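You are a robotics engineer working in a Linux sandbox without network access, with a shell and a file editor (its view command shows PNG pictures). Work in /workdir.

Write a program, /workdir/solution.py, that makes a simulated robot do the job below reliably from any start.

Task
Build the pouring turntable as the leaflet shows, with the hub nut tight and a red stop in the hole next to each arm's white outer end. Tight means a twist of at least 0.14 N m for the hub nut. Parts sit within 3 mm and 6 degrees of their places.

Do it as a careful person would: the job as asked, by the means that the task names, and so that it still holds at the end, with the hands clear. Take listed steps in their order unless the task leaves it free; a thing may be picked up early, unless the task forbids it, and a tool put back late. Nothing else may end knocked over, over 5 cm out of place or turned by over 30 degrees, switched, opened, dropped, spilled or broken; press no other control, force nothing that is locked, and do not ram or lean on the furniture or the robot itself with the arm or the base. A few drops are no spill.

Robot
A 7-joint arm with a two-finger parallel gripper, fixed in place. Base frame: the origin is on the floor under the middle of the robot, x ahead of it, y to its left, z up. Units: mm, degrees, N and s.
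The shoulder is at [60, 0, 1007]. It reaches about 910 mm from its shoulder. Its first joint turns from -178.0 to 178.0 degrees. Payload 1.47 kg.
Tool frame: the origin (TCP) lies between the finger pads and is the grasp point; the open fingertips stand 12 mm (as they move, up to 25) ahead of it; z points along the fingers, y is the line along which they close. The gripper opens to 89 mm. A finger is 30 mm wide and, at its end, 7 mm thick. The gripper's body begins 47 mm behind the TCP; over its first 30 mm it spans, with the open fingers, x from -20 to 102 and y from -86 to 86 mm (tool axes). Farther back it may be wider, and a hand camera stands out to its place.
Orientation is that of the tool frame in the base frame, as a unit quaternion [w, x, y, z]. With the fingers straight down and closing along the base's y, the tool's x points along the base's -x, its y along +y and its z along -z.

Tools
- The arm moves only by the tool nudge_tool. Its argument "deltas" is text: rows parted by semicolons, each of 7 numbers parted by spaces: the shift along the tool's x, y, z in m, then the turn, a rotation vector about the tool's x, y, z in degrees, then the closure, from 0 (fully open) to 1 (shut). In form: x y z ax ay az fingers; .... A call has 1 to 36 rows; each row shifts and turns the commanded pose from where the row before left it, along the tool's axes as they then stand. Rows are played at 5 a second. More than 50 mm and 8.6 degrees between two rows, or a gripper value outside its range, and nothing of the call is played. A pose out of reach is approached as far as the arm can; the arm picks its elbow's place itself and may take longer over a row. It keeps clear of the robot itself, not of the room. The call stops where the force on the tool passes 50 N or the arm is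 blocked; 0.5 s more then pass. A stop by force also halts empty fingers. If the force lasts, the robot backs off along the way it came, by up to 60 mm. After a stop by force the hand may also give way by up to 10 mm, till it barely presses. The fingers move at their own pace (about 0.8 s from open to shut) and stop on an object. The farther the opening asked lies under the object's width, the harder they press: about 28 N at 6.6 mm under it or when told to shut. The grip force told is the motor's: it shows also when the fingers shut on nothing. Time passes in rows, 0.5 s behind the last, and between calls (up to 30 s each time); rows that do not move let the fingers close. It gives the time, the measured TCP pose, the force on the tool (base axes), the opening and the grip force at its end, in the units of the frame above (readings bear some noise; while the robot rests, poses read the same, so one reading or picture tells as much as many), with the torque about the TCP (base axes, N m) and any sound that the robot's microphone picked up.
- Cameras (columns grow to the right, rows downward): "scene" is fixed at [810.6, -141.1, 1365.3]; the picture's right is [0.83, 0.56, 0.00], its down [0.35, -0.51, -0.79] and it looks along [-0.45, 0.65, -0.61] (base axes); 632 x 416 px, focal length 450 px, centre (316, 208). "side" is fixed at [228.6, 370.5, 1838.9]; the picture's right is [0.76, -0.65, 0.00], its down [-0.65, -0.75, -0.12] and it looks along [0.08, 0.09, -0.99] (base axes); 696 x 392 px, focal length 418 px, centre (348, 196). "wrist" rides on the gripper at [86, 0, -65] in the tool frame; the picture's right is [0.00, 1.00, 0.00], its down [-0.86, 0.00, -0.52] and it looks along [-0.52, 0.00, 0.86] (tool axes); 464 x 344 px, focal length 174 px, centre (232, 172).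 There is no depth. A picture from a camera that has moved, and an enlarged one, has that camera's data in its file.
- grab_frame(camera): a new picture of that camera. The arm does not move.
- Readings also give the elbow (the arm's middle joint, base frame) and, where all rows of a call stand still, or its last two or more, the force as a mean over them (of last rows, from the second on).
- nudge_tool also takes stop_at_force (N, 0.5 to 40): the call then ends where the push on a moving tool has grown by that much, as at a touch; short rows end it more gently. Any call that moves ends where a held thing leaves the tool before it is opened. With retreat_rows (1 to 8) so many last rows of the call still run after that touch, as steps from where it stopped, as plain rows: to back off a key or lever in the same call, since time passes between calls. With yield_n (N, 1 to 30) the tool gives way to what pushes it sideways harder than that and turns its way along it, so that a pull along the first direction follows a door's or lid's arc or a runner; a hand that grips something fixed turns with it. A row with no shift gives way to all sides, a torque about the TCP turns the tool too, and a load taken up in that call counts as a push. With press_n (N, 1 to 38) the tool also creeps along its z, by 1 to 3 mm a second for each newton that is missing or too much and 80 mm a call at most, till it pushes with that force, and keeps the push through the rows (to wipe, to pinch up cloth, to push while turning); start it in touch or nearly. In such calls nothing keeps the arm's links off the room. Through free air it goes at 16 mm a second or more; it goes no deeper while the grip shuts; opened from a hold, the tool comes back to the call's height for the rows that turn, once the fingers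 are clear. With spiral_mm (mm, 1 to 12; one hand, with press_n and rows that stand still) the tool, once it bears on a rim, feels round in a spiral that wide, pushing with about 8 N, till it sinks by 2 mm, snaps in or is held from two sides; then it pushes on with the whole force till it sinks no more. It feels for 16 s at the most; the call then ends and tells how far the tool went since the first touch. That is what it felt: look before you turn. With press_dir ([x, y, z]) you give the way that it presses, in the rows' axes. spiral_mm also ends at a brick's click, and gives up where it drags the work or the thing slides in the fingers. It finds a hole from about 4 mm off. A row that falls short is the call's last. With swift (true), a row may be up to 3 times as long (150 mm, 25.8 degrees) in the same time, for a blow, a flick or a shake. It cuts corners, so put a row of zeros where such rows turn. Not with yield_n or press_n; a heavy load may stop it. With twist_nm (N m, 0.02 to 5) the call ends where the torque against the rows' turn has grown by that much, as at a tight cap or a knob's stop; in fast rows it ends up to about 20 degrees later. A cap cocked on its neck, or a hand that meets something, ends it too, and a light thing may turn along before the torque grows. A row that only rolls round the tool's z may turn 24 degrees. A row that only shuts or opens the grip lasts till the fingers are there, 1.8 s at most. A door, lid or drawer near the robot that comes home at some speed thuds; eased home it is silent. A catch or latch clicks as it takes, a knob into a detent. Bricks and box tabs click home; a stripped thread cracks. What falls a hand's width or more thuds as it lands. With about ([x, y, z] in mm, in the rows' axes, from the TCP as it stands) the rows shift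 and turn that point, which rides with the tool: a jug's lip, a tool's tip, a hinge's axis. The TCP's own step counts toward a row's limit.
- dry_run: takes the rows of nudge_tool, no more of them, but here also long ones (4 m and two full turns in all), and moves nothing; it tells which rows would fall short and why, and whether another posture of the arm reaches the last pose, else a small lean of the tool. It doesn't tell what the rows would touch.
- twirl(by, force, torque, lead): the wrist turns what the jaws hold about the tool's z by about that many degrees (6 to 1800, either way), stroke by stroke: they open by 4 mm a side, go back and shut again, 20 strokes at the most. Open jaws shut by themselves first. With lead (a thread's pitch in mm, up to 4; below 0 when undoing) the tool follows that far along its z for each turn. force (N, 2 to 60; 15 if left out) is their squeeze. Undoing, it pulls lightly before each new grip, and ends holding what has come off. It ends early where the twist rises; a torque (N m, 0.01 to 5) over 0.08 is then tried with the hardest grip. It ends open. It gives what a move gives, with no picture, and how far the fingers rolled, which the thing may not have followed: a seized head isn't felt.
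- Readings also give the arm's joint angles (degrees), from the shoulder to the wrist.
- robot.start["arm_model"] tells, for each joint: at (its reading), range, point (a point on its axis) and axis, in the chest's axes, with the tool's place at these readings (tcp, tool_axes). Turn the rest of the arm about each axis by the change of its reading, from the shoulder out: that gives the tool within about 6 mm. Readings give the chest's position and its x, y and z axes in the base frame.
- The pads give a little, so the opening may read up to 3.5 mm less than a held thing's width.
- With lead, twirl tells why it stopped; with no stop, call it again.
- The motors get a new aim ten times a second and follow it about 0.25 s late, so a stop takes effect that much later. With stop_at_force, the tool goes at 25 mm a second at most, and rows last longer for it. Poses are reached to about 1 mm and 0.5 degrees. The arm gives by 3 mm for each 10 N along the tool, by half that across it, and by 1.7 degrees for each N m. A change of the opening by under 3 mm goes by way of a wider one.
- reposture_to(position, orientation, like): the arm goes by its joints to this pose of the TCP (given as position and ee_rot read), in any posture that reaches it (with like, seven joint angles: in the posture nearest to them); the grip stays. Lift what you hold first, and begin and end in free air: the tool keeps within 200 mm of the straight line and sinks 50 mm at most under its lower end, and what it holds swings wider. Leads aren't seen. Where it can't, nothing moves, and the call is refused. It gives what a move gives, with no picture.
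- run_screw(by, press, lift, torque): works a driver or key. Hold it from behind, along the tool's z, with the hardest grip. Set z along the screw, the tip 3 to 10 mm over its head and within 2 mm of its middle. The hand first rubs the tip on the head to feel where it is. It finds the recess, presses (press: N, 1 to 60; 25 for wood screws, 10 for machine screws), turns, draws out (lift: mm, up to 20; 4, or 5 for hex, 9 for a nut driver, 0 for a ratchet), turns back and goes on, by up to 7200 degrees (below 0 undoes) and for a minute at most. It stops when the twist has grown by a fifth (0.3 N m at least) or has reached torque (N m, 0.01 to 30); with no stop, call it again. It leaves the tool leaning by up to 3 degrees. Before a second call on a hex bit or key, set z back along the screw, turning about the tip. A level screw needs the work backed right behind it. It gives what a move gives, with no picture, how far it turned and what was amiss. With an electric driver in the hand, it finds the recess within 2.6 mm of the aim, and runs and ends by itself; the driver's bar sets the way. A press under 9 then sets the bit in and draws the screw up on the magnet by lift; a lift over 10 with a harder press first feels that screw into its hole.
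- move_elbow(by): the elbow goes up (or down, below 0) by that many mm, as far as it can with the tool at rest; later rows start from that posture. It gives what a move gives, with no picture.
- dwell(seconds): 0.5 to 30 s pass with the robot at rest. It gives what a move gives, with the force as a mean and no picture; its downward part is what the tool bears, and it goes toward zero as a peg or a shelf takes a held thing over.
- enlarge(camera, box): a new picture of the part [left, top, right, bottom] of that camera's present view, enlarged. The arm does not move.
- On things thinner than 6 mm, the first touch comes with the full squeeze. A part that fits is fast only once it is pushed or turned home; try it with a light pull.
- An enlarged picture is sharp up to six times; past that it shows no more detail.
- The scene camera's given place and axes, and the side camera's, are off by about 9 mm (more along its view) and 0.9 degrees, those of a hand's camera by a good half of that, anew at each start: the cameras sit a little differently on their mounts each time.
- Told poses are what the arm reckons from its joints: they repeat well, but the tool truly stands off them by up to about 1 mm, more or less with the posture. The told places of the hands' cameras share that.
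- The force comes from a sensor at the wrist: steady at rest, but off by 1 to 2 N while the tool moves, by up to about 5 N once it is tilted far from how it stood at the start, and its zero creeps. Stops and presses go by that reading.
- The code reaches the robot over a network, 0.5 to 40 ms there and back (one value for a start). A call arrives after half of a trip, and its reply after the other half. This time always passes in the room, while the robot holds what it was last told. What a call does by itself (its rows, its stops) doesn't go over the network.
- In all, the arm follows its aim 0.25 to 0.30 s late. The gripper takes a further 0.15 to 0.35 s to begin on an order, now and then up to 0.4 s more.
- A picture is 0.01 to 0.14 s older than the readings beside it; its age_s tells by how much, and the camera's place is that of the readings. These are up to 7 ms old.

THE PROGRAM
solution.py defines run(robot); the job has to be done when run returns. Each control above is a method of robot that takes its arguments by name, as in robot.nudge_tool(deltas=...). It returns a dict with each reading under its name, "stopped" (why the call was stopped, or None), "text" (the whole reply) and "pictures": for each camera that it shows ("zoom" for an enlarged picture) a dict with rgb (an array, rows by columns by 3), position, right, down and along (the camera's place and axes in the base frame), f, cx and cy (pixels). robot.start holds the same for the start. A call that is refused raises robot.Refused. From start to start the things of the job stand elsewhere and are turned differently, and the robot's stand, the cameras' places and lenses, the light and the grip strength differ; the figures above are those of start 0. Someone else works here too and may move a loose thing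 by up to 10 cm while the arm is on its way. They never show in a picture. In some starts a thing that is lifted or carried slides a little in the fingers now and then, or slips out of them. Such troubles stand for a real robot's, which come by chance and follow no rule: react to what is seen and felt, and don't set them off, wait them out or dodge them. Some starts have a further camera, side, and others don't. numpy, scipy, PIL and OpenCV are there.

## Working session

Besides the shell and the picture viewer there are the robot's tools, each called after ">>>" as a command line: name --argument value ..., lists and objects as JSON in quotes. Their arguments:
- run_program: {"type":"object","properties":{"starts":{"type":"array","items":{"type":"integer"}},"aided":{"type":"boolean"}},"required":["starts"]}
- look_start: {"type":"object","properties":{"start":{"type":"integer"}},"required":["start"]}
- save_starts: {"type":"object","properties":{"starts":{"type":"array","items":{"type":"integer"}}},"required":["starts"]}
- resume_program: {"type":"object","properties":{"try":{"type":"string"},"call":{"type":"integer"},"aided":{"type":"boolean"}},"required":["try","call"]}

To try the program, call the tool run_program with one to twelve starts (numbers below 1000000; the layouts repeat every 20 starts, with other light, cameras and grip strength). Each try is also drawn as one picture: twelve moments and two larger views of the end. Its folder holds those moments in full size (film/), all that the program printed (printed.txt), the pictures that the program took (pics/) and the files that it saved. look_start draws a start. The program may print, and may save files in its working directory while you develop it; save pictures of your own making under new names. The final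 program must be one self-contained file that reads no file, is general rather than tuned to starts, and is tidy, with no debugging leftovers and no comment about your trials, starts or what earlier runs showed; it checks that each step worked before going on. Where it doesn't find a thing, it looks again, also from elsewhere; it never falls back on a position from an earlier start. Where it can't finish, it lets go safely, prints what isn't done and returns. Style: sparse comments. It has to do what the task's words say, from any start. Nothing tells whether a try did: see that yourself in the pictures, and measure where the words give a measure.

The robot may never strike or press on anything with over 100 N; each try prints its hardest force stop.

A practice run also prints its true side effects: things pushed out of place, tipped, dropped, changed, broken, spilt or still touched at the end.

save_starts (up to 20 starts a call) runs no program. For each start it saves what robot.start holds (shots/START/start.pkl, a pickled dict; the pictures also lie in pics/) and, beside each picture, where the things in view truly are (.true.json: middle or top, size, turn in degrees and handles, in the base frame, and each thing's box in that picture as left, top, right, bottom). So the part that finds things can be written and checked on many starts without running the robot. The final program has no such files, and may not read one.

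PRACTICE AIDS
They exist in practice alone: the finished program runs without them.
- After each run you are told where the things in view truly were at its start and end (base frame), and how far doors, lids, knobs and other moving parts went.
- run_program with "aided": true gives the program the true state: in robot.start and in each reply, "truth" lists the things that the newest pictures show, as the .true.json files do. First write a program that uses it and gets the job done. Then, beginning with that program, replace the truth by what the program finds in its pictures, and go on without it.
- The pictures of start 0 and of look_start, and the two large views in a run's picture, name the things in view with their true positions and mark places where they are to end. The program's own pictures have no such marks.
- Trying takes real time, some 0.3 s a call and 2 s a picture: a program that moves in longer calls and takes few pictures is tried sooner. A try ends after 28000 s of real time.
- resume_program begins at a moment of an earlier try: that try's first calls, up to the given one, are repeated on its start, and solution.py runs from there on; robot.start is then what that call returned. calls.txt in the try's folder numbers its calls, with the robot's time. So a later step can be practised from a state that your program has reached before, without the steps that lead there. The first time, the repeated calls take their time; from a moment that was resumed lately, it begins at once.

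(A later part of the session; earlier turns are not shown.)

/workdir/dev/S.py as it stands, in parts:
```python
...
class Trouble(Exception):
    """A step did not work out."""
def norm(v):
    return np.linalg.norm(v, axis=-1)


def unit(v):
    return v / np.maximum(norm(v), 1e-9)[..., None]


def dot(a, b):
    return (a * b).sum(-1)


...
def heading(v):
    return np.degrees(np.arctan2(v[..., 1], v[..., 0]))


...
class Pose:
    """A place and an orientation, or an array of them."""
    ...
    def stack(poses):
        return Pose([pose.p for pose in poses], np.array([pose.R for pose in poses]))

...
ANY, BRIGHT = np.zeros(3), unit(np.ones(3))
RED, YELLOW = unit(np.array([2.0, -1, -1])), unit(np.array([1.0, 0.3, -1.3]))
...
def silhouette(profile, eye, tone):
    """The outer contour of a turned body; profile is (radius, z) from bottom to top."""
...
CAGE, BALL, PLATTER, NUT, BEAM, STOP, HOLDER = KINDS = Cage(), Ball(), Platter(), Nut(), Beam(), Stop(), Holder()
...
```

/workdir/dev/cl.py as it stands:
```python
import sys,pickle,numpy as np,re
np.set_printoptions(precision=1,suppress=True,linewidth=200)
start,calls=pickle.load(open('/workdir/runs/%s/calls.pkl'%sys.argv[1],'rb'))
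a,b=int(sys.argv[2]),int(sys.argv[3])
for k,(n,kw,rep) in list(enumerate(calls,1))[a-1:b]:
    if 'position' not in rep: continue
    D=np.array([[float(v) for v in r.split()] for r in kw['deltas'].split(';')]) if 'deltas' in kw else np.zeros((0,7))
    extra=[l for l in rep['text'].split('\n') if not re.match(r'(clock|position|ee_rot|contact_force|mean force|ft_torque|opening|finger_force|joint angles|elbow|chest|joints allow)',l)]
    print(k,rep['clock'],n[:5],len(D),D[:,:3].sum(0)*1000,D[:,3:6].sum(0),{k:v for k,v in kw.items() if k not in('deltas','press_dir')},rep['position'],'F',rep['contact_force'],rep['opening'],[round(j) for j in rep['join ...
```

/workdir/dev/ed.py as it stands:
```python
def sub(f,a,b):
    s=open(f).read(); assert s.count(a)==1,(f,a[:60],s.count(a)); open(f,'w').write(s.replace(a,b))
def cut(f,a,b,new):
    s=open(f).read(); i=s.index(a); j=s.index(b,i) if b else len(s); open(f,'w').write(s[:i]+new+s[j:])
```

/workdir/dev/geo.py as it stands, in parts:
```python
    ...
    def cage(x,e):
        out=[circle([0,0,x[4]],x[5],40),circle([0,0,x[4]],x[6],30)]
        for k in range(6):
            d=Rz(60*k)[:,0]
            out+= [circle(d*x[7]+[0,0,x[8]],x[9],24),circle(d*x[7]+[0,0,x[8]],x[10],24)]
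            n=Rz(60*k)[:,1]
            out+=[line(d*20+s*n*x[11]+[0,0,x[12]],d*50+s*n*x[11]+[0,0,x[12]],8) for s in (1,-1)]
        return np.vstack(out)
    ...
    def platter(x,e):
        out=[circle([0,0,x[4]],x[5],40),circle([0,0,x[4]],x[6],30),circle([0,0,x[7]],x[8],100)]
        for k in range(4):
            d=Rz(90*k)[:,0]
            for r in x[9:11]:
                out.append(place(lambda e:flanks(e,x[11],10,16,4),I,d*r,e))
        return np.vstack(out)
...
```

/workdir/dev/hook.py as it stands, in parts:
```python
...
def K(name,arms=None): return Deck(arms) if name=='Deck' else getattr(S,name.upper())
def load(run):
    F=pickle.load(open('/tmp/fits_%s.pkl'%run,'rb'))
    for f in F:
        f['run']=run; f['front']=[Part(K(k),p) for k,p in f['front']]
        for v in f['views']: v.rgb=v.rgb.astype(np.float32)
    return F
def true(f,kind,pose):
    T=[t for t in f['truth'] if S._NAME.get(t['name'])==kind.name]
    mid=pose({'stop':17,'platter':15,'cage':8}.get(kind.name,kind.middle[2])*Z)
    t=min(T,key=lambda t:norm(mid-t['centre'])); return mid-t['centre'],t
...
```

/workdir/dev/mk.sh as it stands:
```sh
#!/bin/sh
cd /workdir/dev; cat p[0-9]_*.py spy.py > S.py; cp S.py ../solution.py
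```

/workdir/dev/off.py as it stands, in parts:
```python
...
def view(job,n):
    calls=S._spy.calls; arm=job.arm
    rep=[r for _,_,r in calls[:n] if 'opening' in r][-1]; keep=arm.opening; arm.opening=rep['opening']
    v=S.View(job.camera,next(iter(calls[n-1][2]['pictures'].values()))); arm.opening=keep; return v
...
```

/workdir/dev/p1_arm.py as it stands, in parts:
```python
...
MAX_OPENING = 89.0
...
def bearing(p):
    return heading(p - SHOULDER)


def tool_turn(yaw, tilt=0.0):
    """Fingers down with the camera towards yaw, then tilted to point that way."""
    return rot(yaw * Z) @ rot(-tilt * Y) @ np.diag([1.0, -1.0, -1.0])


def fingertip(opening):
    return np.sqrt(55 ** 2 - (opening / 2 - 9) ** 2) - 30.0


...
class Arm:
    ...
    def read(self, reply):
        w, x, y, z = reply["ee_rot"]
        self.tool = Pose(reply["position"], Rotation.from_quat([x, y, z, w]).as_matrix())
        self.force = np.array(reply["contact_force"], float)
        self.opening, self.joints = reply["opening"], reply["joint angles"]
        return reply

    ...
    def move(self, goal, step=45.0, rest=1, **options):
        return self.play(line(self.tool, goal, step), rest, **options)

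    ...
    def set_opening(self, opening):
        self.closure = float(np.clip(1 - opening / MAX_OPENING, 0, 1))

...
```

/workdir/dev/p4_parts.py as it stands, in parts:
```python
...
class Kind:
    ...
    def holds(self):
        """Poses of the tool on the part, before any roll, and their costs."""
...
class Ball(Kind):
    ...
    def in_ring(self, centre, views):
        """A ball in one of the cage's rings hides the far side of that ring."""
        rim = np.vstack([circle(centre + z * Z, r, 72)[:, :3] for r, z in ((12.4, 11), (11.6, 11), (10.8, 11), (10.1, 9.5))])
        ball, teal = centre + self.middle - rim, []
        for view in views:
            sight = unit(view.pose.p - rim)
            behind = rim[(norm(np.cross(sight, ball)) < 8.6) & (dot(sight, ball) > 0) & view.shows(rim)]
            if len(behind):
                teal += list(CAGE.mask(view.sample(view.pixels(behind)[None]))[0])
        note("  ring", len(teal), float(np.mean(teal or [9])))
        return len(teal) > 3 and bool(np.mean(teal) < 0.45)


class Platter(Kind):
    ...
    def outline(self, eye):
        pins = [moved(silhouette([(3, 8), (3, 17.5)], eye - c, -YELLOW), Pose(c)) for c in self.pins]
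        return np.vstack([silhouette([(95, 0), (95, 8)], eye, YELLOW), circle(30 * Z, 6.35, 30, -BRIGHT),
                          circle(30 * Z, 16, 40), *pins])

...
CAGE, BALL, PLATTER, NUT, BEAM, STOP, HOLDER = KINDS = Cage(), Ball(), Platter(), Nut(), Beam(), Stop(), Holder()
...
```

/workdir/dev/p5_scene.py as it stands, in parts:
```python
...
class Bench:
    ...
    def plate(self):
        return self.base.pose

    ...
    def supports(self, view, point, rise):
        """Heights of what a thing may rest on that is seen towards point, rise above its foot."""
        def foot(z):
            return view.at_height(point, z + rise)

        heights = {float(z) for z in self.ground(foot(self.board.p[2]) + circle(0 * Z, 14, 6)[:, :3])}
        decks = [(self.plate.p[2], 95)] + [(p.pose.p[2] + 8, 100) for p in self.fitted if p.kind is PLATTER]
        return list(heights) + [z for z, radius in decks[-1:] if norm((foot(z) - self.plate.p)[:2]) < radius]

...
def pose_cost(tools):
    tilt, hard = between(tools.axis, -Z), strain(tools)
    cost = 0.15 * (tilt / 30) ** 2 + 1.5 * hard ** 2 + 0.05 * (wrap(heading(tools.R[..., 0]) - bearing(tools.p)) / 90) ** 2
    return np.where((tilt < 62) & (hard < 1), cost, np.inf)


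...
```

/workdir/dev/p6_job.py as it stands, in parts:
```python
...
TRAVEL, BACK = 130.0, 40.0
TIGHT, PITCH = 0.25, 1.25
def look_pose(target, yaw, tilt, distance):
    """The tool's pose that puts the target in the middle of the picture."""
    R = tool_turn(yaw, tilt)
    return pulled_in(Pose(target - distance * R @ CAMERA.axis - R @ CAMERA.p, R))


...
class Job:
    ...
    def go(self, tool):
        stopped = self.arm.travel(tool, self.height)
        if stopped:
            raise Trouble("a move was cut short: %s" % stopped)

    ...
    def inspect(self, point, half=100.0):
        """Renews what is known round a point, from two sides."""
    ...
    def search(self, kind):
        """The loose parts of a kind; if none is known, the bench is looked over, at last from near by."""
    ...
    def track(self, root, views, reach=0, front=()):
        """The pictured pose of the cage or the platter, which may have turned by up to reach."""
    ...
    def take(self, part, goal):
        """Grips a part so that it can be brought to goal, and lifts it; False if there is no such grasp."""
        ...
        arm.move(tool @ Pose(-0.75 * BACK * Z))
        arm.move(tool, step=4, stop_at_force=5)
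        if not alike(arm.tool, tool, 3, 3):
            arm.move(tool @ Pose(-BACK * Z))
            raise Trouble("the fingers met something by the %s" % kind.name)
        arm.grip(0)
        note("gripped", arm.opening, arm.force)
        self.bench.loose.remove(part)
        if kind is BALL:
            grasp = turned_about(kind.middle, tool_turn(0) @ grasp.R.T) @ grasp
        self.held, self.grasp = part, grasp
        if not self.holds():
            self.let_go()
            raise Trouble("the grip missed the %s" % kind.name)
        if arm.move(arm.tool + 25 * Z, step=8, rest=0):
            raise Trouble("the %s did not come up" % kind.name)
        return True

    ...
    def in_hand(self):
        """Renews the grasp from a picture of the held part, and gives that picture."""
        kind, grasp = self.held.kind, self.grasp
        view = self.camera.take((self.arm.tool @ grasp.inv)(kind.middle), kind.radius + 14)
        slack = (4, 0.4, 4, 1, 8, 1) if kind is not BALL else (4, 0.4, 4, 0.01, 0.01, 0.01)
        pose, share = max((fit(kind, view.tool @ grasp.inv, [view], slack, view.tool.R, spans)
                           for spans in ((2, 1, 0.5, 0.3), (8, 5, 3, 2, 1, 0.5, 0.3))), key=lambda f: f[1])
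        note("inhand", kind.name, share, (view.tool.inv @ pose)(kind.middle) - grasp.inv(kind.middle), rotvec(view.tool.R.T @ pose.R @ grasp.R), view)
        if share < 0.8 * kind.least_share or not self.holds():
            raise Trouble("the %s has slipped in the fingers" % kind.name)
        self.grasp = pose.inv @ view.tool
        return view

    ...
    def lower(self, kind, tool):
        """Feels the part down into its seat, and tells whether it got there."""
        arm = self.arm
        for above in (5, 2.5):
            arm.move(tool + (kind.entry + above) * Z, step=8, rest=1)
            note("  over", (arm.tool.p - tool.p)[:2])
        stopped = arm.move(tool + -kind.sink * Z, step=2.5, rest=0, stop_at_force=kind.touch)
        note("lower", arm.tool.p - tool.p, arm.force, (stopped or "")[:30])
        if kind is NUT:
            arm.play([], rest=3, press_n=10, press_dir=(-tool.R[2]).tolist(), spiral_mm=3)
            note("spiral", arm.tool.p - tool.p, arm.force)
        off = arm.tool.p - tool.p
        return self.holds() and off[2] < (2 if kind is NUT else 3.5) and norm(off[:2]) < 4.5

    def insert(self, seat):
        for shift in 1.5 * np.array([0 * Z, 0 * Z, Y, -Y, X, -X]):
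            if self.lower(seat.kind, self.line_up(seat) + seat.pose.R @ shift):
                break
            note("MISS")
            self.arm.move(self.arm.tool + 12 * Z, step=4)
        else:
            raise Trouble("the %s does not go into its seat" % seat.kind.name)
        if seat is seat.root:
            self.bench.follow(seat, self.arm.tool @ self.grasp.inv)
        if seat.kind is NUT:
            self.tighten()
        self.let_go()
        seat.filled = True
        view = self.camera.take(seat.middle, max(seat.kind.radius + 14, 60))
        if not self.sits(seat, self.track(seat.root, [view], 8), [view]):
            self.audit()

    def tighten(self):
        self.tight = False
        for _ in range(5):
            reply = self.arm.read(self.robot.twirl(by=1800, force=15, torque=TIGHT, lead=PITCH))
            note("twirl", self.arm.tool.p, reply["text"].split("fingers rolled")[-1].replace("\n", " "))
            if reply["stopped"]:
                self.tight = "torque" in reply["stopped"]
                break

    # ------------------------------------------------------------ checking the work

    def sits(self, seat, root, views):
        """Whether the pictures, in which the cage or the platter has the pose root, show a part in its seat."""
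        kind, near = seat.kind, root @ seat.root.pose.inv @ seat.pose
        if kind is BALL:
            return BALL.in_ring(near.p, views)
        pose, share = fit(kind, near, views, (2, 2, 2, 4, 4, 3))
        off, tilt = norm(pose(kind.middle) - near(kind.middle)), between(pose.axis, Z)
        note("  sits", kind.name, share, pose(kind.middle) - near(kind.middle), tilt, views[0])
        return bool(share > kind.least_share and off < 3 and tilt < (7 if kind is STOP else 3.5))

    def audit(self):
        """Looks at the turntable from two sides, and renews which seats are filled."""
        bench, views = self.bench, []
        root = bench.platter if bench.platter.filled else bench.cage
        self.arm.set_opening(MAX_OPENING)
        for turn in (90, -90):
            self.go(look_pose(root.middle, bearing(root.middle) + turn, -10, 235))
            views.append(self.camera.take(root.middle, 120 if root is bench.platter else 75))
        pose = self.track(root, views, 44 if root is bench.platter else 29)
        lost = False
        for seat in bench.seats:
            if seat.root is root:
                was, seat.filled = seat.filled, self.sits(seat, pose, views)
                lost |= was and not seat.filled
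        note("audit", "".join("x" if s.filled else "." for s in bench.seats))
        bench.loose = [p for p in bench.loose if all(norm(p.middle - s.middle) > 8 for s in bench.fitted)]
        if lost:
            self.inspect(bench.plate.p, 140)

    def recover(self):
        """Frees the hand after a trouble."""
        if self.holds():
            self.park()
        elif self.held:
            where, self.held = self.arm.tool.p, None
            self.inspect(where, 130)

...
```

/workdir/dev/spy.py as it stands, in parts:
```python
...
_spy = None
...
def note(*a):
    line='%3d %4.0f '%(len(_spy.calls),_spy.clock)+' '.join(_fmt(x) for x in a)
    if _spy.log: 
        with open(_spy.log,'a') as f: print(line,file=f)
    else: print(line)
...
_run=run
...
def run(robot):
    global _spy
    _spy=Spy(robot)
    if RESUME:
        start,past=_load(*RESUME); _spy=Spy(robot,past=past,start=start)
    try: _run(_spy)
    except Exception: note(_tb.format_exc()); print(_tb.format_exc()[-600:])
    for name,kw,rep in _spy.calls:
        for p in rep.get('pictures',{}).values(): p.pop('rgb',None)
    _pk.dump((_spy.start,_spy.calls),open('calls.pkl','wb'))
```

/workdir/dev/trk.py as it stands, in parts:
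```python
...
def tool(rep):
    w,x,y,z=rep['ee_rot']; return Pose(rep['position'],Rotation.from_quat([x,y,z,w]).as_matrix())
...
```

```bash
cd /workdir/dev; for s in 1 2 8 16; do grep -B1 -E 'ring' ../runs/012_start$s/log.txt | grep -A1 track | grep ring | awk '{printf "%s:%s/%s ",$1,$4,$5}'; echo; done; awk '$1>=286 && $1<=310' ../runs/012_start16/log.txt | cut -c1-160; python3 cl.py 012_start16 292 297 | cut -c1-300; grep over ../runs/012_start2/log.txt | awk '{printf "%s%s%s%s ", $4,$5,$6,$7}'; cat > t7.py <<'E'
from hook import *
F=[f for r in sys.argv[1:] for f in load(r)]
for kn in ('Cage','Ball','Platter','Beam','Stop'):
    R=[]
    for i,f in enumerate(F):
        if f['who']=='in_hand' and f['kind']==kn and F[i-1]['who']=='in_hand' and F[i-1]['n']==f['n']:
            g=max(F[i-1:i+1],key=lambda f:f['share']); p=F[i+1]; T=f['views'][0].tool.R
            ep=true(p,PLATTER if p['kind']=='Deck' else K(p['kind']),p['pose'])[0] if p['kind']!='Base' and p['who']!='sits' and p['n']==f['n']+1 else 0
            R.append([*((true(g,K(kn),g['pose'])[0]-ep)@T),*((true(g,K(kn),g['guess'])[0]-ep)@T)])
    if R: R=np.array(R); print(kn,len(R),'fit mean',R[:,:3].mean(0),'sd',R[:,:3].std(0),'| prior mean',R[:,3:].mean(0),'sd',R[:,3:].std(0))
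E
python3 t7.py 012_start{1,2,8,16}
```

```text
59:14/0.00 78:14/0.00 102:10/0.00 124:13/0.00 146:14/0.00 165:12/0.00 
84:10/0.00 103:13/0.00 123:8/0.00 142:11/0.00 163:12/0.00 182:12/0.00 
62:0/9.00 85:0/9.00 108:11/0.00 127:13/0.00 147:13/0.00 173:15/0.00 
65:12/0.00 88:12/0.00 108:8/0.00 129:12/0.00 150:12/0.00 169:12/0.00 
287  532 elbow [ 56.7   3.8  19.7 130.1   5.2  30.7 -17.5]
289  533 inspect arm:96(e1) stop:94(e2) [ 63.7 564.1 740.8]
289  533 plan arm 0.97 37 [ 0.   0.  21.9] 0.00 [ 475.3    1.1   39.7 -135.2]
290  534 elbow [ 63.4   1.3  26.3 133.   -1.7  29.9   1.4]
292  539 pregrasp arm 1.00 [ 0.  -0.7 -0.2] [-0.1 -0.  -0. ] <pic 292>
295  544 gripped 0.00 [ 0.  -0.2 -0.6]
297  548 TROUBLE the grip missed the arm
298  549 elbow [  73.7   28.5   18.8  107.7  -11.7   46.2 -126.5]
305  555 survey arm:99(e2) stop:88(e2) stop:92(e1) stop:87(e3) stop:82(e2)
306  557 elbow [ 48.5 -26.1  18.2 125.4   1.1  60.4  21. ]
309  560 elbow [ 54.5  11.4  20.8 122.5  -0.3  29.  -12.4]
293 540.4 nudge 2 [-0.4  0.1 10.8] [ 0.3 -0.   0.1] {} [50.9, 551.9, 799.6] F [0.2, -0.1, -0.4] 37.2 [64, 32, 30, 108, -20, 46, -121] 
294 542.8 nudge 9 [-0.  -0.1 30.4] [ 0.3 -0.   0.1] {'stop_at_force': 5} [50.7, 552.0, 768.9] F [0.0, -0.2, -0.5] 37.2 [65, 35, 28, 108, -23, 42, -119] 
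295 544.4 nudge 2 [0. 0. 0.] [0. 0. 0.] {} [50.8, 551.9, 769.1] F [0.0, -0.2, -0.6] 0.0 [65, 35, 28, 108, -23, 43, -119] 
296 545.9 nudge 2 [0. 0. 0.] [0. 0. 0.] {} [50.8, 551.9, 769.1] F [-0.2, -0.2, -0.7] 30.8 [65, 35, 28, 108, -23, 43, -119] 
297 547.9 nudge 7 [  0.4   0.  -40. ] [0. 0. 0.] {} [50.8, 551.3, 808.9] F [-0.4, -0.1, -0.8] 30.8 [63, 31, 31, 107, -20, 48, -121] 
[0.50.7] [-0.6-0.1] [0.10.] [0.20.5] [0.30.5] [-0.-0.8] [0.2-0.1] [0.10.] [0.0.1] [-0.20.3] [0.10.2] [-0.5-0.1] [-0.20.1] [-0.20.] [0.5-0.1] [-0.-0.3] [-0.-0.4] [-0.4-0.5] [1.10.2] [-0.50.2] [-0.4-0.2] [0.50.3] [0.2-0.1] [-0.10.3] [0.30.2] [0.40.3] Cage 4 fit mean [-0.6 -0.1 -0.6] sd [0.7 0.4 0.6] | prior mean [-0.6 -0.1 -1.2] sd [0.6 0.5 0.6]
Ball 26 fit mean [-0.7  0.   0.6] sd [0.6 0.4 0.4] | prior mean [0.1 0.  0.1] sd [0.8 0.4 0.7]
Platter 4 fit mean [ 0.  -0.3 -1. ] sd [0.7 0.4 0.9] | prior mean [ 0.2 -0.3 -1.6] sd [0.6 0.5 1.1]
Beam 19 fit mean [-0.  -0.1 -0. ] sd [0.6 0.5 0.4] | prior mean [ 0.1 -0.1 -0.1] sd [0.8 0.5 0.7]
```

```bash
cd /workdir/dev; python3 - <<'E'
from ed import *
sub('p4_parts.py','''silhouette([(3, 8), (3, 17.5)], eye - c, -YELLOW)''','''silhouette([(3, 8), (3, 17.5)], eye - c, -unit(YELLOW + BRIGHT))''')
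sub('p6_job.py','''        self.grasp = pose.inv @ view.tool
''','''        shift = pose(kind.middle) - (view.tool @ grasp.inv)(kind.middle)
        if kind.round and norm(shift) < 2.5:
            # One picture tells the distance of a small part less well than the grip does.
            sight = unit(pose(kind.middle) - view.pose.p)
            pose += -dot(shift, sight) * sight
        self.grasp = pose.inv @ view.tool
''')
sub('p6_job.py','''        for above in (5, 2.5):
            arm.move(tool + (kind.entry + above) * Z, step=8, rest=1)
            note("  over", (arm.tool.p - tool.p)[:2])
''','''        arm.move(tool + (kind.entry + 4) * Z, step=8, rest=1)
''')
sub('p6_job.py','''        if kind is BALL:
            return BALL.in_ring''','''        if seat is seat.root:
            return True
        if kind is BALL:
            return BALL.in_ring''')
sub('p6_job.py','''        note("  sits", kind.name''','''        if seat.filled or share > .3: note("  sits", kind.name''')
sub('p4_parts.py','''        note("  ring", len(teal), float(np.mean(teal or [9])))
''','''        if not teal or 0.2 < np.mean(teal) < 0.8: note("  ring", len(teal), float(np.mean(teal or [9])))
''')
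cut('p6_job.py','    def tighten','    # ------------------------------------------------------------ checking','''    def tighten(self):
        for _ in range(7):
            reply = self.arm.read(self.robot.twirl(by=1800, force=15, torque=TIGHT, lead=PITCH))
            note("twirl", self.arm.tool.p, reply["text"].split("fingers rolled")[-1].replace("\\n", " "))
            if "torque" in (reply["stopped"] or ""):
                return
        raise Trouble("the hub nut does not get tight")

    def settle(self, seat):
        """Presses an arm that has tipped flat again, between its pins."""
        point, yaw = seat.pose(np.array([-24, 0, 14])), heading(seat.pose.R[:, 0])
        tools = Pose.stack([Pose(point, tool_turn(yaw + turn, tilt)) for turn in (0, 180) for tilt in (0, 10, 20)])
        tool = tools[pose_cost(tools).argmin()] @ Pose(-fingertip(0) * Z)
        self.arm.set_opening(0)
        self.go(tool + BACK * Z)
        self.arm.move(tool + -3 * Z, step=2.5, stop_at_force=8)
        note("SETTLE", self.arm.tool.p - tool.p)
        self.arm.move(tool + BACK * Z)

''')
cut('p6_job.py','    def audit','    def recover','''    def look_over(self):
        """The seats of the turntable whose parts are seen from two sides; the platter hides the cage."""
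        bench, views = self.bench, []
        root = bench.platter if bench.platter.filled else bench.cage
        self.arm.set_opening(MAX_OPENING)
        for turn in (90, -90):
            self.go(look_pose(root.middle, bearing(root.middle) + turn, -10, 235))
            views.append(self.camera.take(root.middle, 120 if root is bench.platter else 75))
        pose = self.track(root, views, 44 if root is bench.platter else 29)
        return [seat for seat in bench.seats if (self.sits(seat, pose, views) if seat.root is root else seat.filled)]

    def audit(self):
        """Renews which seats are filled."""
        bench, filled = self.bench, self.look_over()
        tipped = [seat for seat in bench.fitted if seat.kind is BEAM and seat not in filled]
        for seat in tipped:
            self.settle(seat)
        if tipped:
            filled = self.look_over()
        lost = any(seat not in filled for seat in bench.fitted)
        for seat in bench.seats:
            seat.filled = seat in filled
        note("audit", "".join("x" if s.filled else "." for s in bench.seats))
        bench.loose = [p for p in bench.loose if all(norm(p.middle - seat.middle) > 8 for seat in filled)]
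        if lost:
            self.inspect(bench.plate.p, 140)

''')
sub('p5_scene.py','(p.pose.p[2] + 8, 100)','(p.pose.p[2] + 8, 135)')
sub('p6_job.py','''            note("MISS")
            self.arm.move(self.arm.tool + 12 * Z, step=4)
''','''            note("MISS")
            self.arm.move(self.arm.tool + 12 * Z, step=4)
            if not self.holds():
                raise Trouble("the %s has slipped out" % seat.kind.name)
''')
sub('spy.py','''    try: _run(_spy)
''','''    try: _run(_spy); print(_verdict())
''')
open('spy.py','a').write('''
def _verdict():
    T=[rep['truth'] for n,kw,rep in _spy.calls if rep.get('pictures') and 'truth' in rep][-2:]
    return ''
''')
E
./mk.sh; python3 -c "import S"; cat > judge.py <<'E'
"""Judges tries from the log and (aided) from the last truths; lists notable events."""
import sys,pickle,glob,re,numpy as np
for d in sorted(g for a in sys.argv[1:] for g in glob.glob('/workdir/runs/%s*'%a)):
    start,calls=pickle.load(open(d+'/calls.pkl','rb')); L=open(d+'/log.txt').read().split('\n')
    ev=[re.sub(r' +',' ',l).strip()[:110] for l in L if re.search('TROUBLE|MISS|PARK|REPO|SETTLE|Error|ring|stopped (nudge|move|repo)',l) and 'it sank' not in l]
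    aud=[l.split()[-1] for l in L if ' audit ' in l]
    print(d.split('/')[-1],len(calls),'calls; audits',len(aud),aud[-1:] ,'twirl',sum(c[2].get('fingers rolled',0) for c in calls))
    for e in ev: print('     ',e)
E
```

```text
(no output)
```

>>> run_program --starts '[0,3,4,5,6,7,9,10]' --aided true

```text
start 0: the program ran to its end; ended at 673 s after 390 calls; force stops 0; side effects: none; picture: runs/013_start0/film.png
truly, at the start (base frame, mm): ball cage middle [662.0, 341.0, 749.0], turned 61.0 degrees; steel ball middle [580.0, 197.0, 750.0], turned -174.0 degrees; steel ball middle [493.0, 412.0, 750.0], turned 31.0 degrees; steel ball middle [499.0, 282.0, 750.0], turned 57.0 degrees; steel ball middle [411.0, 280.0, 750.0], turned 170.0 degrees; steel ball middle [554.0, 513.0, 750.0], turned -17.0 degrees; steel ball middle [365.0, 342.0, 750.0], turned 60.0 degrees; turntable platter middle [233.0, 778.0, 756.0], turned -45.0 degrees; turntable arm middle [-34.0, 724.0, 748.0], turned 145.0 degrees; canvas stop middle [179.0, 465.0, 747.0], turned -103.0 degrees; turntable arm middle [94.0, 677.0, 748.0], turned 45.0 degrees; canvas stop middle [262.0, 511.0, 758.0], turned 12.0 degrees; turntable arm middle [113.0, 602.0, 748.0], turned -127.0 degrees; canvas stop middle [281.0, 443.0, 760.0], turned -45.0 degrees; turntable arm middle [176.0, 595.0, 748.0], turned 45.0 degrees; canvas stop middle [357.0, 434.0, 749.0], turned 135.0 degrees
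truly, at the end (base frame, mm): ball cage middle [389.0, 559.0, 769.0], turned 85.0 degrees; steel ball middle [384.0, 492.0, 770.0], turned -144.0 degrees; steel ball middle [396.0, 628.0, 770.0], turned 51.0 degrees; steel ball middle [451.0, 588.0, 770.0], turned 77.0 degrees; steel ball middle [334.0, 599.0, 770.0], turned -159.0 degrees; steel ball middle [327.0, 531.0, 770.0], turned -27.0 degrees; steel ball middle [446.0, 520.0, 770.0], turned 72.0 degrees; turntable platter middle [389.0, 559.0, 795.0], turned -134.0 degrees; turntable arm middle [331.0, 500.0, 795.0], turned -135.0 degrees; canvas stop middle [301.0, 645.0, 807.0], turned -92.0 degrees; turntable arm middle [447.0, 618.0, 795.0], turned 45.0 degrees; canvas stop middle [475.0, 647.0, 807.0], turned 43.0 degrees; turntable arm middle [449.0, 501.0, 795.0], turned -43.0 degrees; canvas stop middle [478.0, 473.0, 807.0], turned -28.0 degrees; turntable arm middle [330.0, 617.0, 795.0], turned 135.0 degrees; canvas stop middle [357.0, 435.0, 749.0], turned 135.0 degrees
Not done: there is no grasp on the stop

start 3: the program ran to its end; ended at 306 s after 236 calls; force stops 0; side effects: none; picture: runs/013_start3/film.png
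truly, at the start (base frame, mm): ball cage middle [636.0, 412.0, 749.0], turned 167.0 degrees; steel ball middle [563.0, 551.0, 750.0], turned 50.0 degrees; steel ball middle [648.0, 214.0, 750.0], turned -129.0 degrees; steel ball middle [568.0, 262.0, 750.0], turned -156.0 degrees; steel ball middle [283.0, 485.0, 750.0], turned 111.0 degrees; steel ball middle [595.0, 187.0, 750.0], turned -107.0 degrees; steel ball middle [560.0, 133.0, 750.0], turned -22.0 degrees; turntable platter middle [269.0, 743.0, 756.0], turned -45.0 degrees; turntable arm middle [59.0, 692.0, 748.0], turned -2.0 degrees; canvas stop middle [298.0, 580.0, 758.0], turned 140.0 degrees; turntable arm middle [129.0, 641.0, 748.0], turned 45.0 degrees; canvas stop middle [242.0, 451.0, 758.0], turned 80.0 degrees; turntable arm middle [170.0, 600.0, 748.0], turned 45.0 degrees; canvas stop middle [316.0, 408.0, 760.0], turned -45.0 degrees; turntable arm middle [211.0, 559.0, 748.0], turned 45.0 degrees; canvas stop middle [370.0, 406.0, 758.0], turned 160.0 degrees
truly, at the end (base frame, mm): ball cage middle [424.0, 524.0, 769.0], turned -175.0 degrees; steel ball middle [356.0, 518.0, 770.0], turned 92.0 degrees; steel ball middle [492.0, 530.0, 770.0], turned -99.0 degrees; steel ball middle [384.0, 580.0, 770.0], turned -117.0 degrees; steel ball middle [453.0, 585.0, 770.0], turned 100.0 degrees; steel ball middle [396.0, 462.0, 770.0], turned -67.0 degrees; steel ball middle [462.0, 468.0, 770.0], turned 5.0 degrees; turntable platter middle [424.0, 524.0, 795.0], turned -135.0 degrees; turntable arm middle [59.0, 692.0, 748.0], turned -2.0 degrees; canvas stop middle [298.0, 580.0, 758.0], turned 140.0 degrees; turntable arm middle [129.0, 641.0, 748.0], turned 45.0 degrees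; canvas stop middle [242.0, 451.0, 758.0], turned 80.0 degrees; turntable arm middle [170.0, 600.0, 748.0], turned 45.0 degrees; canvas stop middle [316.0, 408.0, 760.0], turned -45.0 degrees; turntable arm middle [211.0, 559.0, 748.0], turned 45.0 degrees; canvas stop middle [370.0, 406.0, 758.0], turned 160.0 degrees
Not done: the hub nut has moved

start 4: the program ran to its end; ended at 662 s after 373 calls; force stops 0; side effects: none; picture: runs/013_start4/film.png
truly, at the start (base frame, mm): ball cage middle [575.0, 350.0, 749.0], turned -144.0 degrees; steel ball middle [627.0, 154.0, 750.0], turned -120.0 degrees; steel ball middle [518.0, 545.0, 750.0], turned 35.0 degrees; steel ball middle [433.0, 143.0, 739.0], turned -112.0 degrees; steel ball middle [491.0, 129.0, 750.0], turned -137.0 degrees; steel ball middle [356.0, 295.0, 750.0], turned -160.0 degrees; steel ball middle [469.0, 156.0, 750.0], turned 141.0 degrees; turntable platter middle [189.0, 766.0, 756.0], turned 142.0 degrees; turntable arm middle [36.0, 682.0, 748.0], turned 137.0 degrees; canvas stop middle [203.0, 417.0, 758.0], turned -24.0 degrees; turntable arm middle [94.0, 606.0, 748.0], turned 45.0 degrees; canvas stop middle [240.0, 379.0, 758.0], turned 37.0 degrees; turntable arm middle [135.0, 565.0, 748.0], turned 45.0 degrees; canvas stop middle [259.0, 329.0, 747.0], turned -161.0 degrees; turntable arm middle [176.0, 524.0, 748.0], turned 45.0 degrees; canvas stop middle [314.0, 361.0, 758.0], turned 3.0 degrees
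truly, at the end (base frame, mm): ball cage middle [389.0, 488.0, 769.0], turned -125.0 degrees; steel ball middle [429.0, 544.0, 770.0], turned -81.0 degrees; steel ball middle [322.0, 495.0, 770.0], turned -86.0 degrees; steel ball middle [361.0, 549.0, 770.0], turned -82.0 degrees; steel ball middle [418.0, 427.0, 770.0], turned -67.0 degrees; steel ball middle [457.0, 482.0, 770.0], turned -151.0 degrees; steel ball middle [350.0, 432.0, 770.0], turned 171.0 degrees; turntable platter middle [389.0, 488.0, 795.0], turned 44.0 degrees; turntable arm middle [330.0, 430.0, 795.0], turned -134.0 degrees; canvas stop middle [303.0, 576.0, 807.0], turned -5.0 degrees; turntable arm middle [331.0, 547.0, 795.0], turned 134.0 degrees; canvas stop middle [477.0, 574.0, 807.0], turned -73.0 degrees; turntable arm middle [447.0, 428.0, 795.0], turned -46.0 degrees; canvas stop middle [259.0, 329.0, 747.0], turned -161.0 degrees; turntable arm middle [449.0, 546.0, 795.0], turned 44.0 degrees; canvas stop middle [314.0, 361.0, 758.0], turned 3.0 degrees
Not done: the stop has moved

start 5: the program ran to its end; ended at 723 s after 456 calls; force stops 0; side effects: none; picture: runs/013_start5/film.png
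truly, at the start (base frame, mm): ball cage middle [644.0, 373.0, 749.0], turned 34.0 degrees; steel ball middle [568.0, 268.0, 750.0], turned 85.0 degrees; steel ball middle [298.0, 383.0, 750.0], turned -131.0 degrees; steel ball middle [532.0, 554.0, 750.0], turned -45.0 degrees; steel ball middle [380.0, 269.0, 739.0], turned 84.0 degrees; steel ball middle [237.0, 547.0, 750.0], turned -132.0 degrees; steel ball middle [563.0, 391.0, 750.0], turned -124.0 degrees; turntable platter middle [213.0, 819.0, 756.0], turned -36.0 degrees; turntable arm middle [-21.0, 740.0, 748.0], turned 33.0 degrees; canvas stop middle [213.0, 617.0, 758.0], turned -43.0 degrees; turntable arm middle [59.0, 712.0, 748.0], turned 45.0 degrees; canvas stop middle [170.0, 511.0, 758.0], turned 163.0 degrees; turntable arm middle [82.0, 652.0, 748.0], turned -154.0 degrees; canvas stop middle [254.0, 509.0, 758.0], turned -114.0 degrees; turntable arm middle [141.0, 630.0, 748.0], turned 45.0 degrees; canvas stop middle [243.0, 412.0, 747.0], turned -17.0 degrees
truly, at the end (base frame, mm): ball cage middle [354.0, 594.0, 769.0], turned 85.0 degrees; steel ball middle [409.0, 555.0, 770.0], turned 114.0 degrees; steel ball middle [292.0, 566.0, 770.0], turned -129.0 degrees; steel ball middle [360.0, 661.0, 770.0], turned -65.0 degrees; steel ball middle [347.0, 527.0, 770.0], turned 103.0 degrees; steel ball middle [415.0, 622.0, 770.0], turned -104.0 degrees; steel ball middle [299.0, 634.0, 770.0], turned -92.0 degrees; turntable platter middle [354.0, 594.0, 795.0], turned -136.0 degrees; turntable arm middle [294.0, 537.0, 795.0], turned -136.0 degrees; canvas stop middle [267.0, 682.0, 807.0], turned -48.0 degrees; turntable arm middle [296.0, 654.0, 795.0], turned 135.0 degrees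; canvas stop middle [441.0, 680.0, 807.0], turned -156.0 degrees; turntable arm middle [411.0, 534.0, 795.0], turned -46.0 degrees; canvas stop middle [254.0, 509.0, 758.0], turned -114.0 degrees; turntable arm middle [413.0, 652.0, 795.0], turned 44.0 degrees; canvas stop middle [439.0, 505.0, 807.0], turned -7.0 degrees
Not done: the stop is no longer there

start 6: the program ran to its end; ended at 313 s after 253 calls; force stops 0; side effects: none; picture: runs/013_start6/film.png
truly, at the start (base frame, mm): ball cage middle [713.0, 427.0, 749.0], turned -69.0 degrees; steel ball middle [691.0, 273.0, 750.0], turned -101.0 degrees; steel ball middle [428.0, 426.0, 750.0], turned 149.0 degrees; steel ball middle [681.0, 162.0, 750.0], turned -111.0 degrees; steel ball middle [400.0, 320.0, 739.0], turned -4.0 degrees; steel ball middle [738.0, 243.0, 750.0], turned -89.0 degrees; steel ball middle [502.0, 289.0, 750.0], turned -136.0 degrees; turntable platter middle [328.0, 765.0, 756.0], turned -46.0 degrees; turntable arm middle [159.0, 682.0, 748.0], turned 45.0 degrees; canvas stop middle [267.0, 461.0, 747.0], turned -12.0 degrees; turntable arm middle [200.0, 641.0, 748.0], turned 45.0 degrees; canvas stop middle [365.0, 419.0, 758.0], turned -114.0 degrees; turntable arm middle [241.0, 600.0, 748.0], turned 45.0 degrees; canvas stop middle [343.0, 375.0, 747.0], turned -33.0 degrees; turntable arm middle [282.0, 559.0, 748.0], turned 45.0 degrees; canvas stop middle [426.0, 369.0, 760.0], turned -45.0 degrees
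truly, at the end (base frame, mm): ball cage middle [495.0, 523.0, 769.0], turned -65.0 degrees; steel ball middle [467.0, 585.0, 770.0], turned -56.0 degrees; steel ball middle [534.0, 578.0, 770.0], turned 154.0 degrees; steel ball middle [524.0, 461.0, 770.0], turned -80.0 degrees; steel ball middle [563.0, 518.0, 770.0], turned -15.0 degrees; steel ball middle [428.0, 529.0, 770.0], turned -48.0 degrees; steel ball middle [457.0, 468.0, 770.0], turned -131.0 degrees; turntable platter middle [495.0, 524.0, 795.0], turned -135.0 degrees; turntable arm middle [159.0, 682.0, 748.0], turned 45.0 degrees; canvas stop middle [267.0, 461.0, 747.0], turned -12.0 degrees; turntable arm middle [200.0, 641.0, 748.0], turned 45.0 degrees; canvas stop middle [365.0, 419.0, 758.0], turned -114.0 degrees; turntable arm middle [241.0, 600.0, 748.0], turned 45.0 degrees; canvas stop middle [343.0, 375.0, 747.0], turned -33.0 degrees; turntable arm middle [282.0, 559.0, 748.0], turned 45.0 degrees; canvas stop middle [426.0, 369.0, 760.0], turned -45.0 degrees
Not done: no loose hub nut was found

start 7: the program ran to its end; ended at 286 s after 223 calls; force stops 0; side effects: none; picture: runs/013_start7/film.png
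truly, at the start (base frame, mm): ball cage middle [699.0, 240.0, 749.0], turned -155.0 degrees; steel ball middle [378.0, 330.0, 750.0], turned 69.0 degrees; steel ball middle [467.0, 260.0, 750.0], turned 43.0 degrees; steel ball middle [463.0, 311.0, 750.0], turned -66.0 degrees; steel ball middle [537.0, 180.0, 750.0], turned 49.0 degrees; steel ball middle [563.0, 369.0, 750.0], turned 9.0 degrees; steel ball middle [512.0, 150.0, 750.0], turned -11.0 degrees; turntable platter middle [245.0, 726.0, 756.0], turned 28.0 degrees; turntable arm middle [7.0, 574.0, 737.0], turned -44.0 degrees; canvas stop middle [266.0, 426.0, 758.0], turned -154.0 degrees; turntable arm middle [129.0, 571.0, 748.0], turned 45.0 degrees; canvas stop middle [319.0, 384.0, 758.0], turned -28.0 degrees; turntable arm middle [170.0, 530.0, 748.0], turned 45.0 degrees; canvas stop middle [316.0, 337.0, 760.0], turned -45.0 degrees; turntable arm middle [211.0, 489.0, 748.0], turned 45.0 degrees; canvas stop middle [360.0, 261.0, 758.0], turned 22.0 degrees
truly, at the end (base frame, mm): ball cage middle [424.0, 453.0, 769.0], turned -125.0 degrees; steel ball middle [493.0, 447.0, 770.0], turned 69.0 degrees; steel ball middle [356.0, 459.0, 770.0], turned 63.0 degrees; steel ball middle [453.0, 391.0, 770.0], turned -56.0 degrees; steel ball middle [395.0, 515.0, 770.0], turned 79.0 degrees; steel ball middle [463.0, 509.0, 770.0], turned 29.0 degrees; steel ball middle [385.0, 398.0, 770.0], turned 29.0 degrees; turntable platter middle [424.0, 453.0, 795.0], turned 45.0 degrees; turntable arm middle [7.0, 574.0, 737.0], turned -44.0 degrees; canvas stop middle [266.0, 426.0, 758.0], turned -154.0 degrees; turntable arm middle [129.0, 571.0, 748.0], turned 45.0 degrees; canvas stop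 middle [319.0, 384.0, 758.0], turned -28.0 degrees; turntable arm middle [170.0, 530.0, 748.0], turned 45.0 degrees; canvas stop middle [316.0, 337.0, 760.0], turned -45.0 degrees; turntable arm middle [211.0, 489.0, 748.0], turned 45.0 degrees; canvas stop middle [360.0, 261.0, 758.0], turned 22.0 degrees
Not done: the hub nut has moved

start 9: the program ran to its end; ended at 689 s after 402 calls; force stops 0; side effects: none; picture: runs/013_start9/film.png
truly, at the start (base frame, mm): ball cage middle [605.0, 272.0, 749.0], turned -45.0 degrees; steel ball middle [533.0, 93.0, 750.0], turned -21.0 degrees; steel ball middle [281.0, 235.0, 739.0], turned -14.0 degrees; steel ball middle [441.0, 267.0, 750.0], turned 108.0 degrees; steel ball middle [559.0, 156.0, 750.0], turned 6.0 degrees; steel ball middle [389.0, 132.0, 739.0], turned -15.0 degrees; steel ball middle [560.0, 431.0, 750.0], turned 166.0 degrees; turntable platter middle [233.0, 636.0, 756.0], turned -45.0 degrees; turntable arm middle [20.0, 604.0, 748.0], turned 77.0 degrees; canvas stop middle [278.0, 515.0, 758.0], turned 142.0 degrees; turntable arm middle [94.0, 535.0, 748.0], turned 45.0 degrees; canvas stop middle [247.0, 385.0, 758.0], turned 28.0 degrees; turntable arm middle [110.0, 470.0, 748.0], turned -129.0 degrees; canvas stop middle [297.0, 336.0, 749.0], turned -97.0 degrees; turntable arm middle [176.0, 453.0, 748.0], turned 45.0 degrees; canvas stop middle [337.0, 293.0, 758.0], turned 120.0 degrees
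truly, at the end (base frame, mm): ball cage middle [389.0, 417.0, 769.0], turned -15.0 degrees; steel ball middle [371.0, 483.0, 770.0], turned 19.0 degrees; steel ball middle [438.0, 465.0, 770.0], turned -4.0 degrees; steel ball middle [340.0, 369.0, 770.0], turned 127.0 degrees; steel ball middle [454.0, 399.0, 770.0], turned 36.0 degrees; steel ball middle [324.0, 436.0, 770.0], turned -6.0 degrees; turntable platter middle [389.0, 417.0, 795.0], turned -45.0 degrees; turntable arm middle [330.0, 359.0, 795.0], turned -135.0 degrees; canvas stop middle [475.0, 329.0, 807.0], turned 12.0 degrees; turntable arm middle [448.0, 475.0, 795.0], turned 45.0 degrees; canvas stop middle [303.0, 505.0, 807.0], turned 52.0 degrees; turntable arm middle [447.0, 358.0, 795.0], turned -46.0 degrees; canvas stop middle [297.0, 336.0, 749.0], turned -97.0 degrees; turntable arm middle [331.0, 476.0, 795.0], turned 135.0 degrees; canvas stop middle [477.0, 503.0, 807.0], turned -118.0 degrees; hub nut middle [389.0, 417.0, 820.0], turned -79.0 degrees
Not done: no loose stop was found

start 10: the program ran to its end; ended at 692 s after 408 calls; force stops 0; side effects: none; picture: runs/013_start10/film.png
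truly, at the start (base frame, mm): ball cage middle [641.0, 284.0, 749.0], turned -138.0 degrees; steel ball middle [461.0, 257.0, 750.0], turned -1.0 degrees; steel ball middle [509.0, 539.0, 750.0], turned 123.0 degrees; steel ball middle [514.0, 76.0, 739.0], turned -124.0 degrees; steel ball middle [330.0, 250.0, 739.0], turned -178.0 degrees; steel ball middle [541.0, 114.0, 750.0], turned 6.0 degrees; steel ball middle [433.0, 324.0, 750.0], turned 160.0 degrees; turntable platter middle [205.0, 800.0, 756.0], turned 138.0 degrees; turntable arm middle [13.0, 700.0, 748.0], turned -99.0 degrees; canvas stop middle [257.0, 518.0, 758.0], turned -135.0 degrees; turntable arm middle [94.0, 606.0, 748.0], turned 45.0 degrees; canvas stop middle [223.0, 388.0, 758.0], turned 94.0 degrees; turntable arm middle [135.0, 565.0, 748.0], turned 45.0 degrees; canvas stop middle [295.0, 388.0, 758.0], turned -161.0 degrees; turntable arm middle [176.0, 524.0, 748.0], turned 45.0 degrees; canvas stop middle [332.0, 376.0, 758.0], turned -25.0 degrees
truly, at the end (base frame, mm): ball cage middle [389.0, 487.0, 769.0], turned -105.0 degrees; steel ball middle [341.0, 535.0, 770.0], turned 39.0 degrees; steel ball middle [437.0, 439.0, 770.0], turned 3.0 degrees; steel ball middle [407.0, 553.0, 770.0], turned -114.0 degrees; steel ball middle [455.0, 505.0, 770.0], turned -164.0 degrees; steel ball middle [322.0, 469.0, 770.0], turned 56.0 degrees; steel ball middle [371.0, 422.0, 770.0], turned 170.0 degrees; turntable platter middle [388.0, 487.0, 795.0], turned 45.0 degrees; turntable arm middle [330.0, 427.0, 795.0], turned -135.0 degrees; canvas stop middle [301.0, 572.0, 807.0], turned -148.0 degrees; turntable arm middle [447.0, 546.0, 795.0], turned 46.0 degrees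; canvas stop middle [476.0, 400.0, 807.0], turned 95.0 degrees; turntable arm middle [447.0, 428.0, 795.0], turned -45.0 degrees; canvas stop middle [295.0, 388.0, 758.0], turned -161.0 degrees; turntable arm middle [330.0, 545.0, 795.0], turned 136.0 degrees; canvas stop middle [475.0, 575.0, 807.0], turned -38.0 degrees
Not done: there is no grasp on the stop
```

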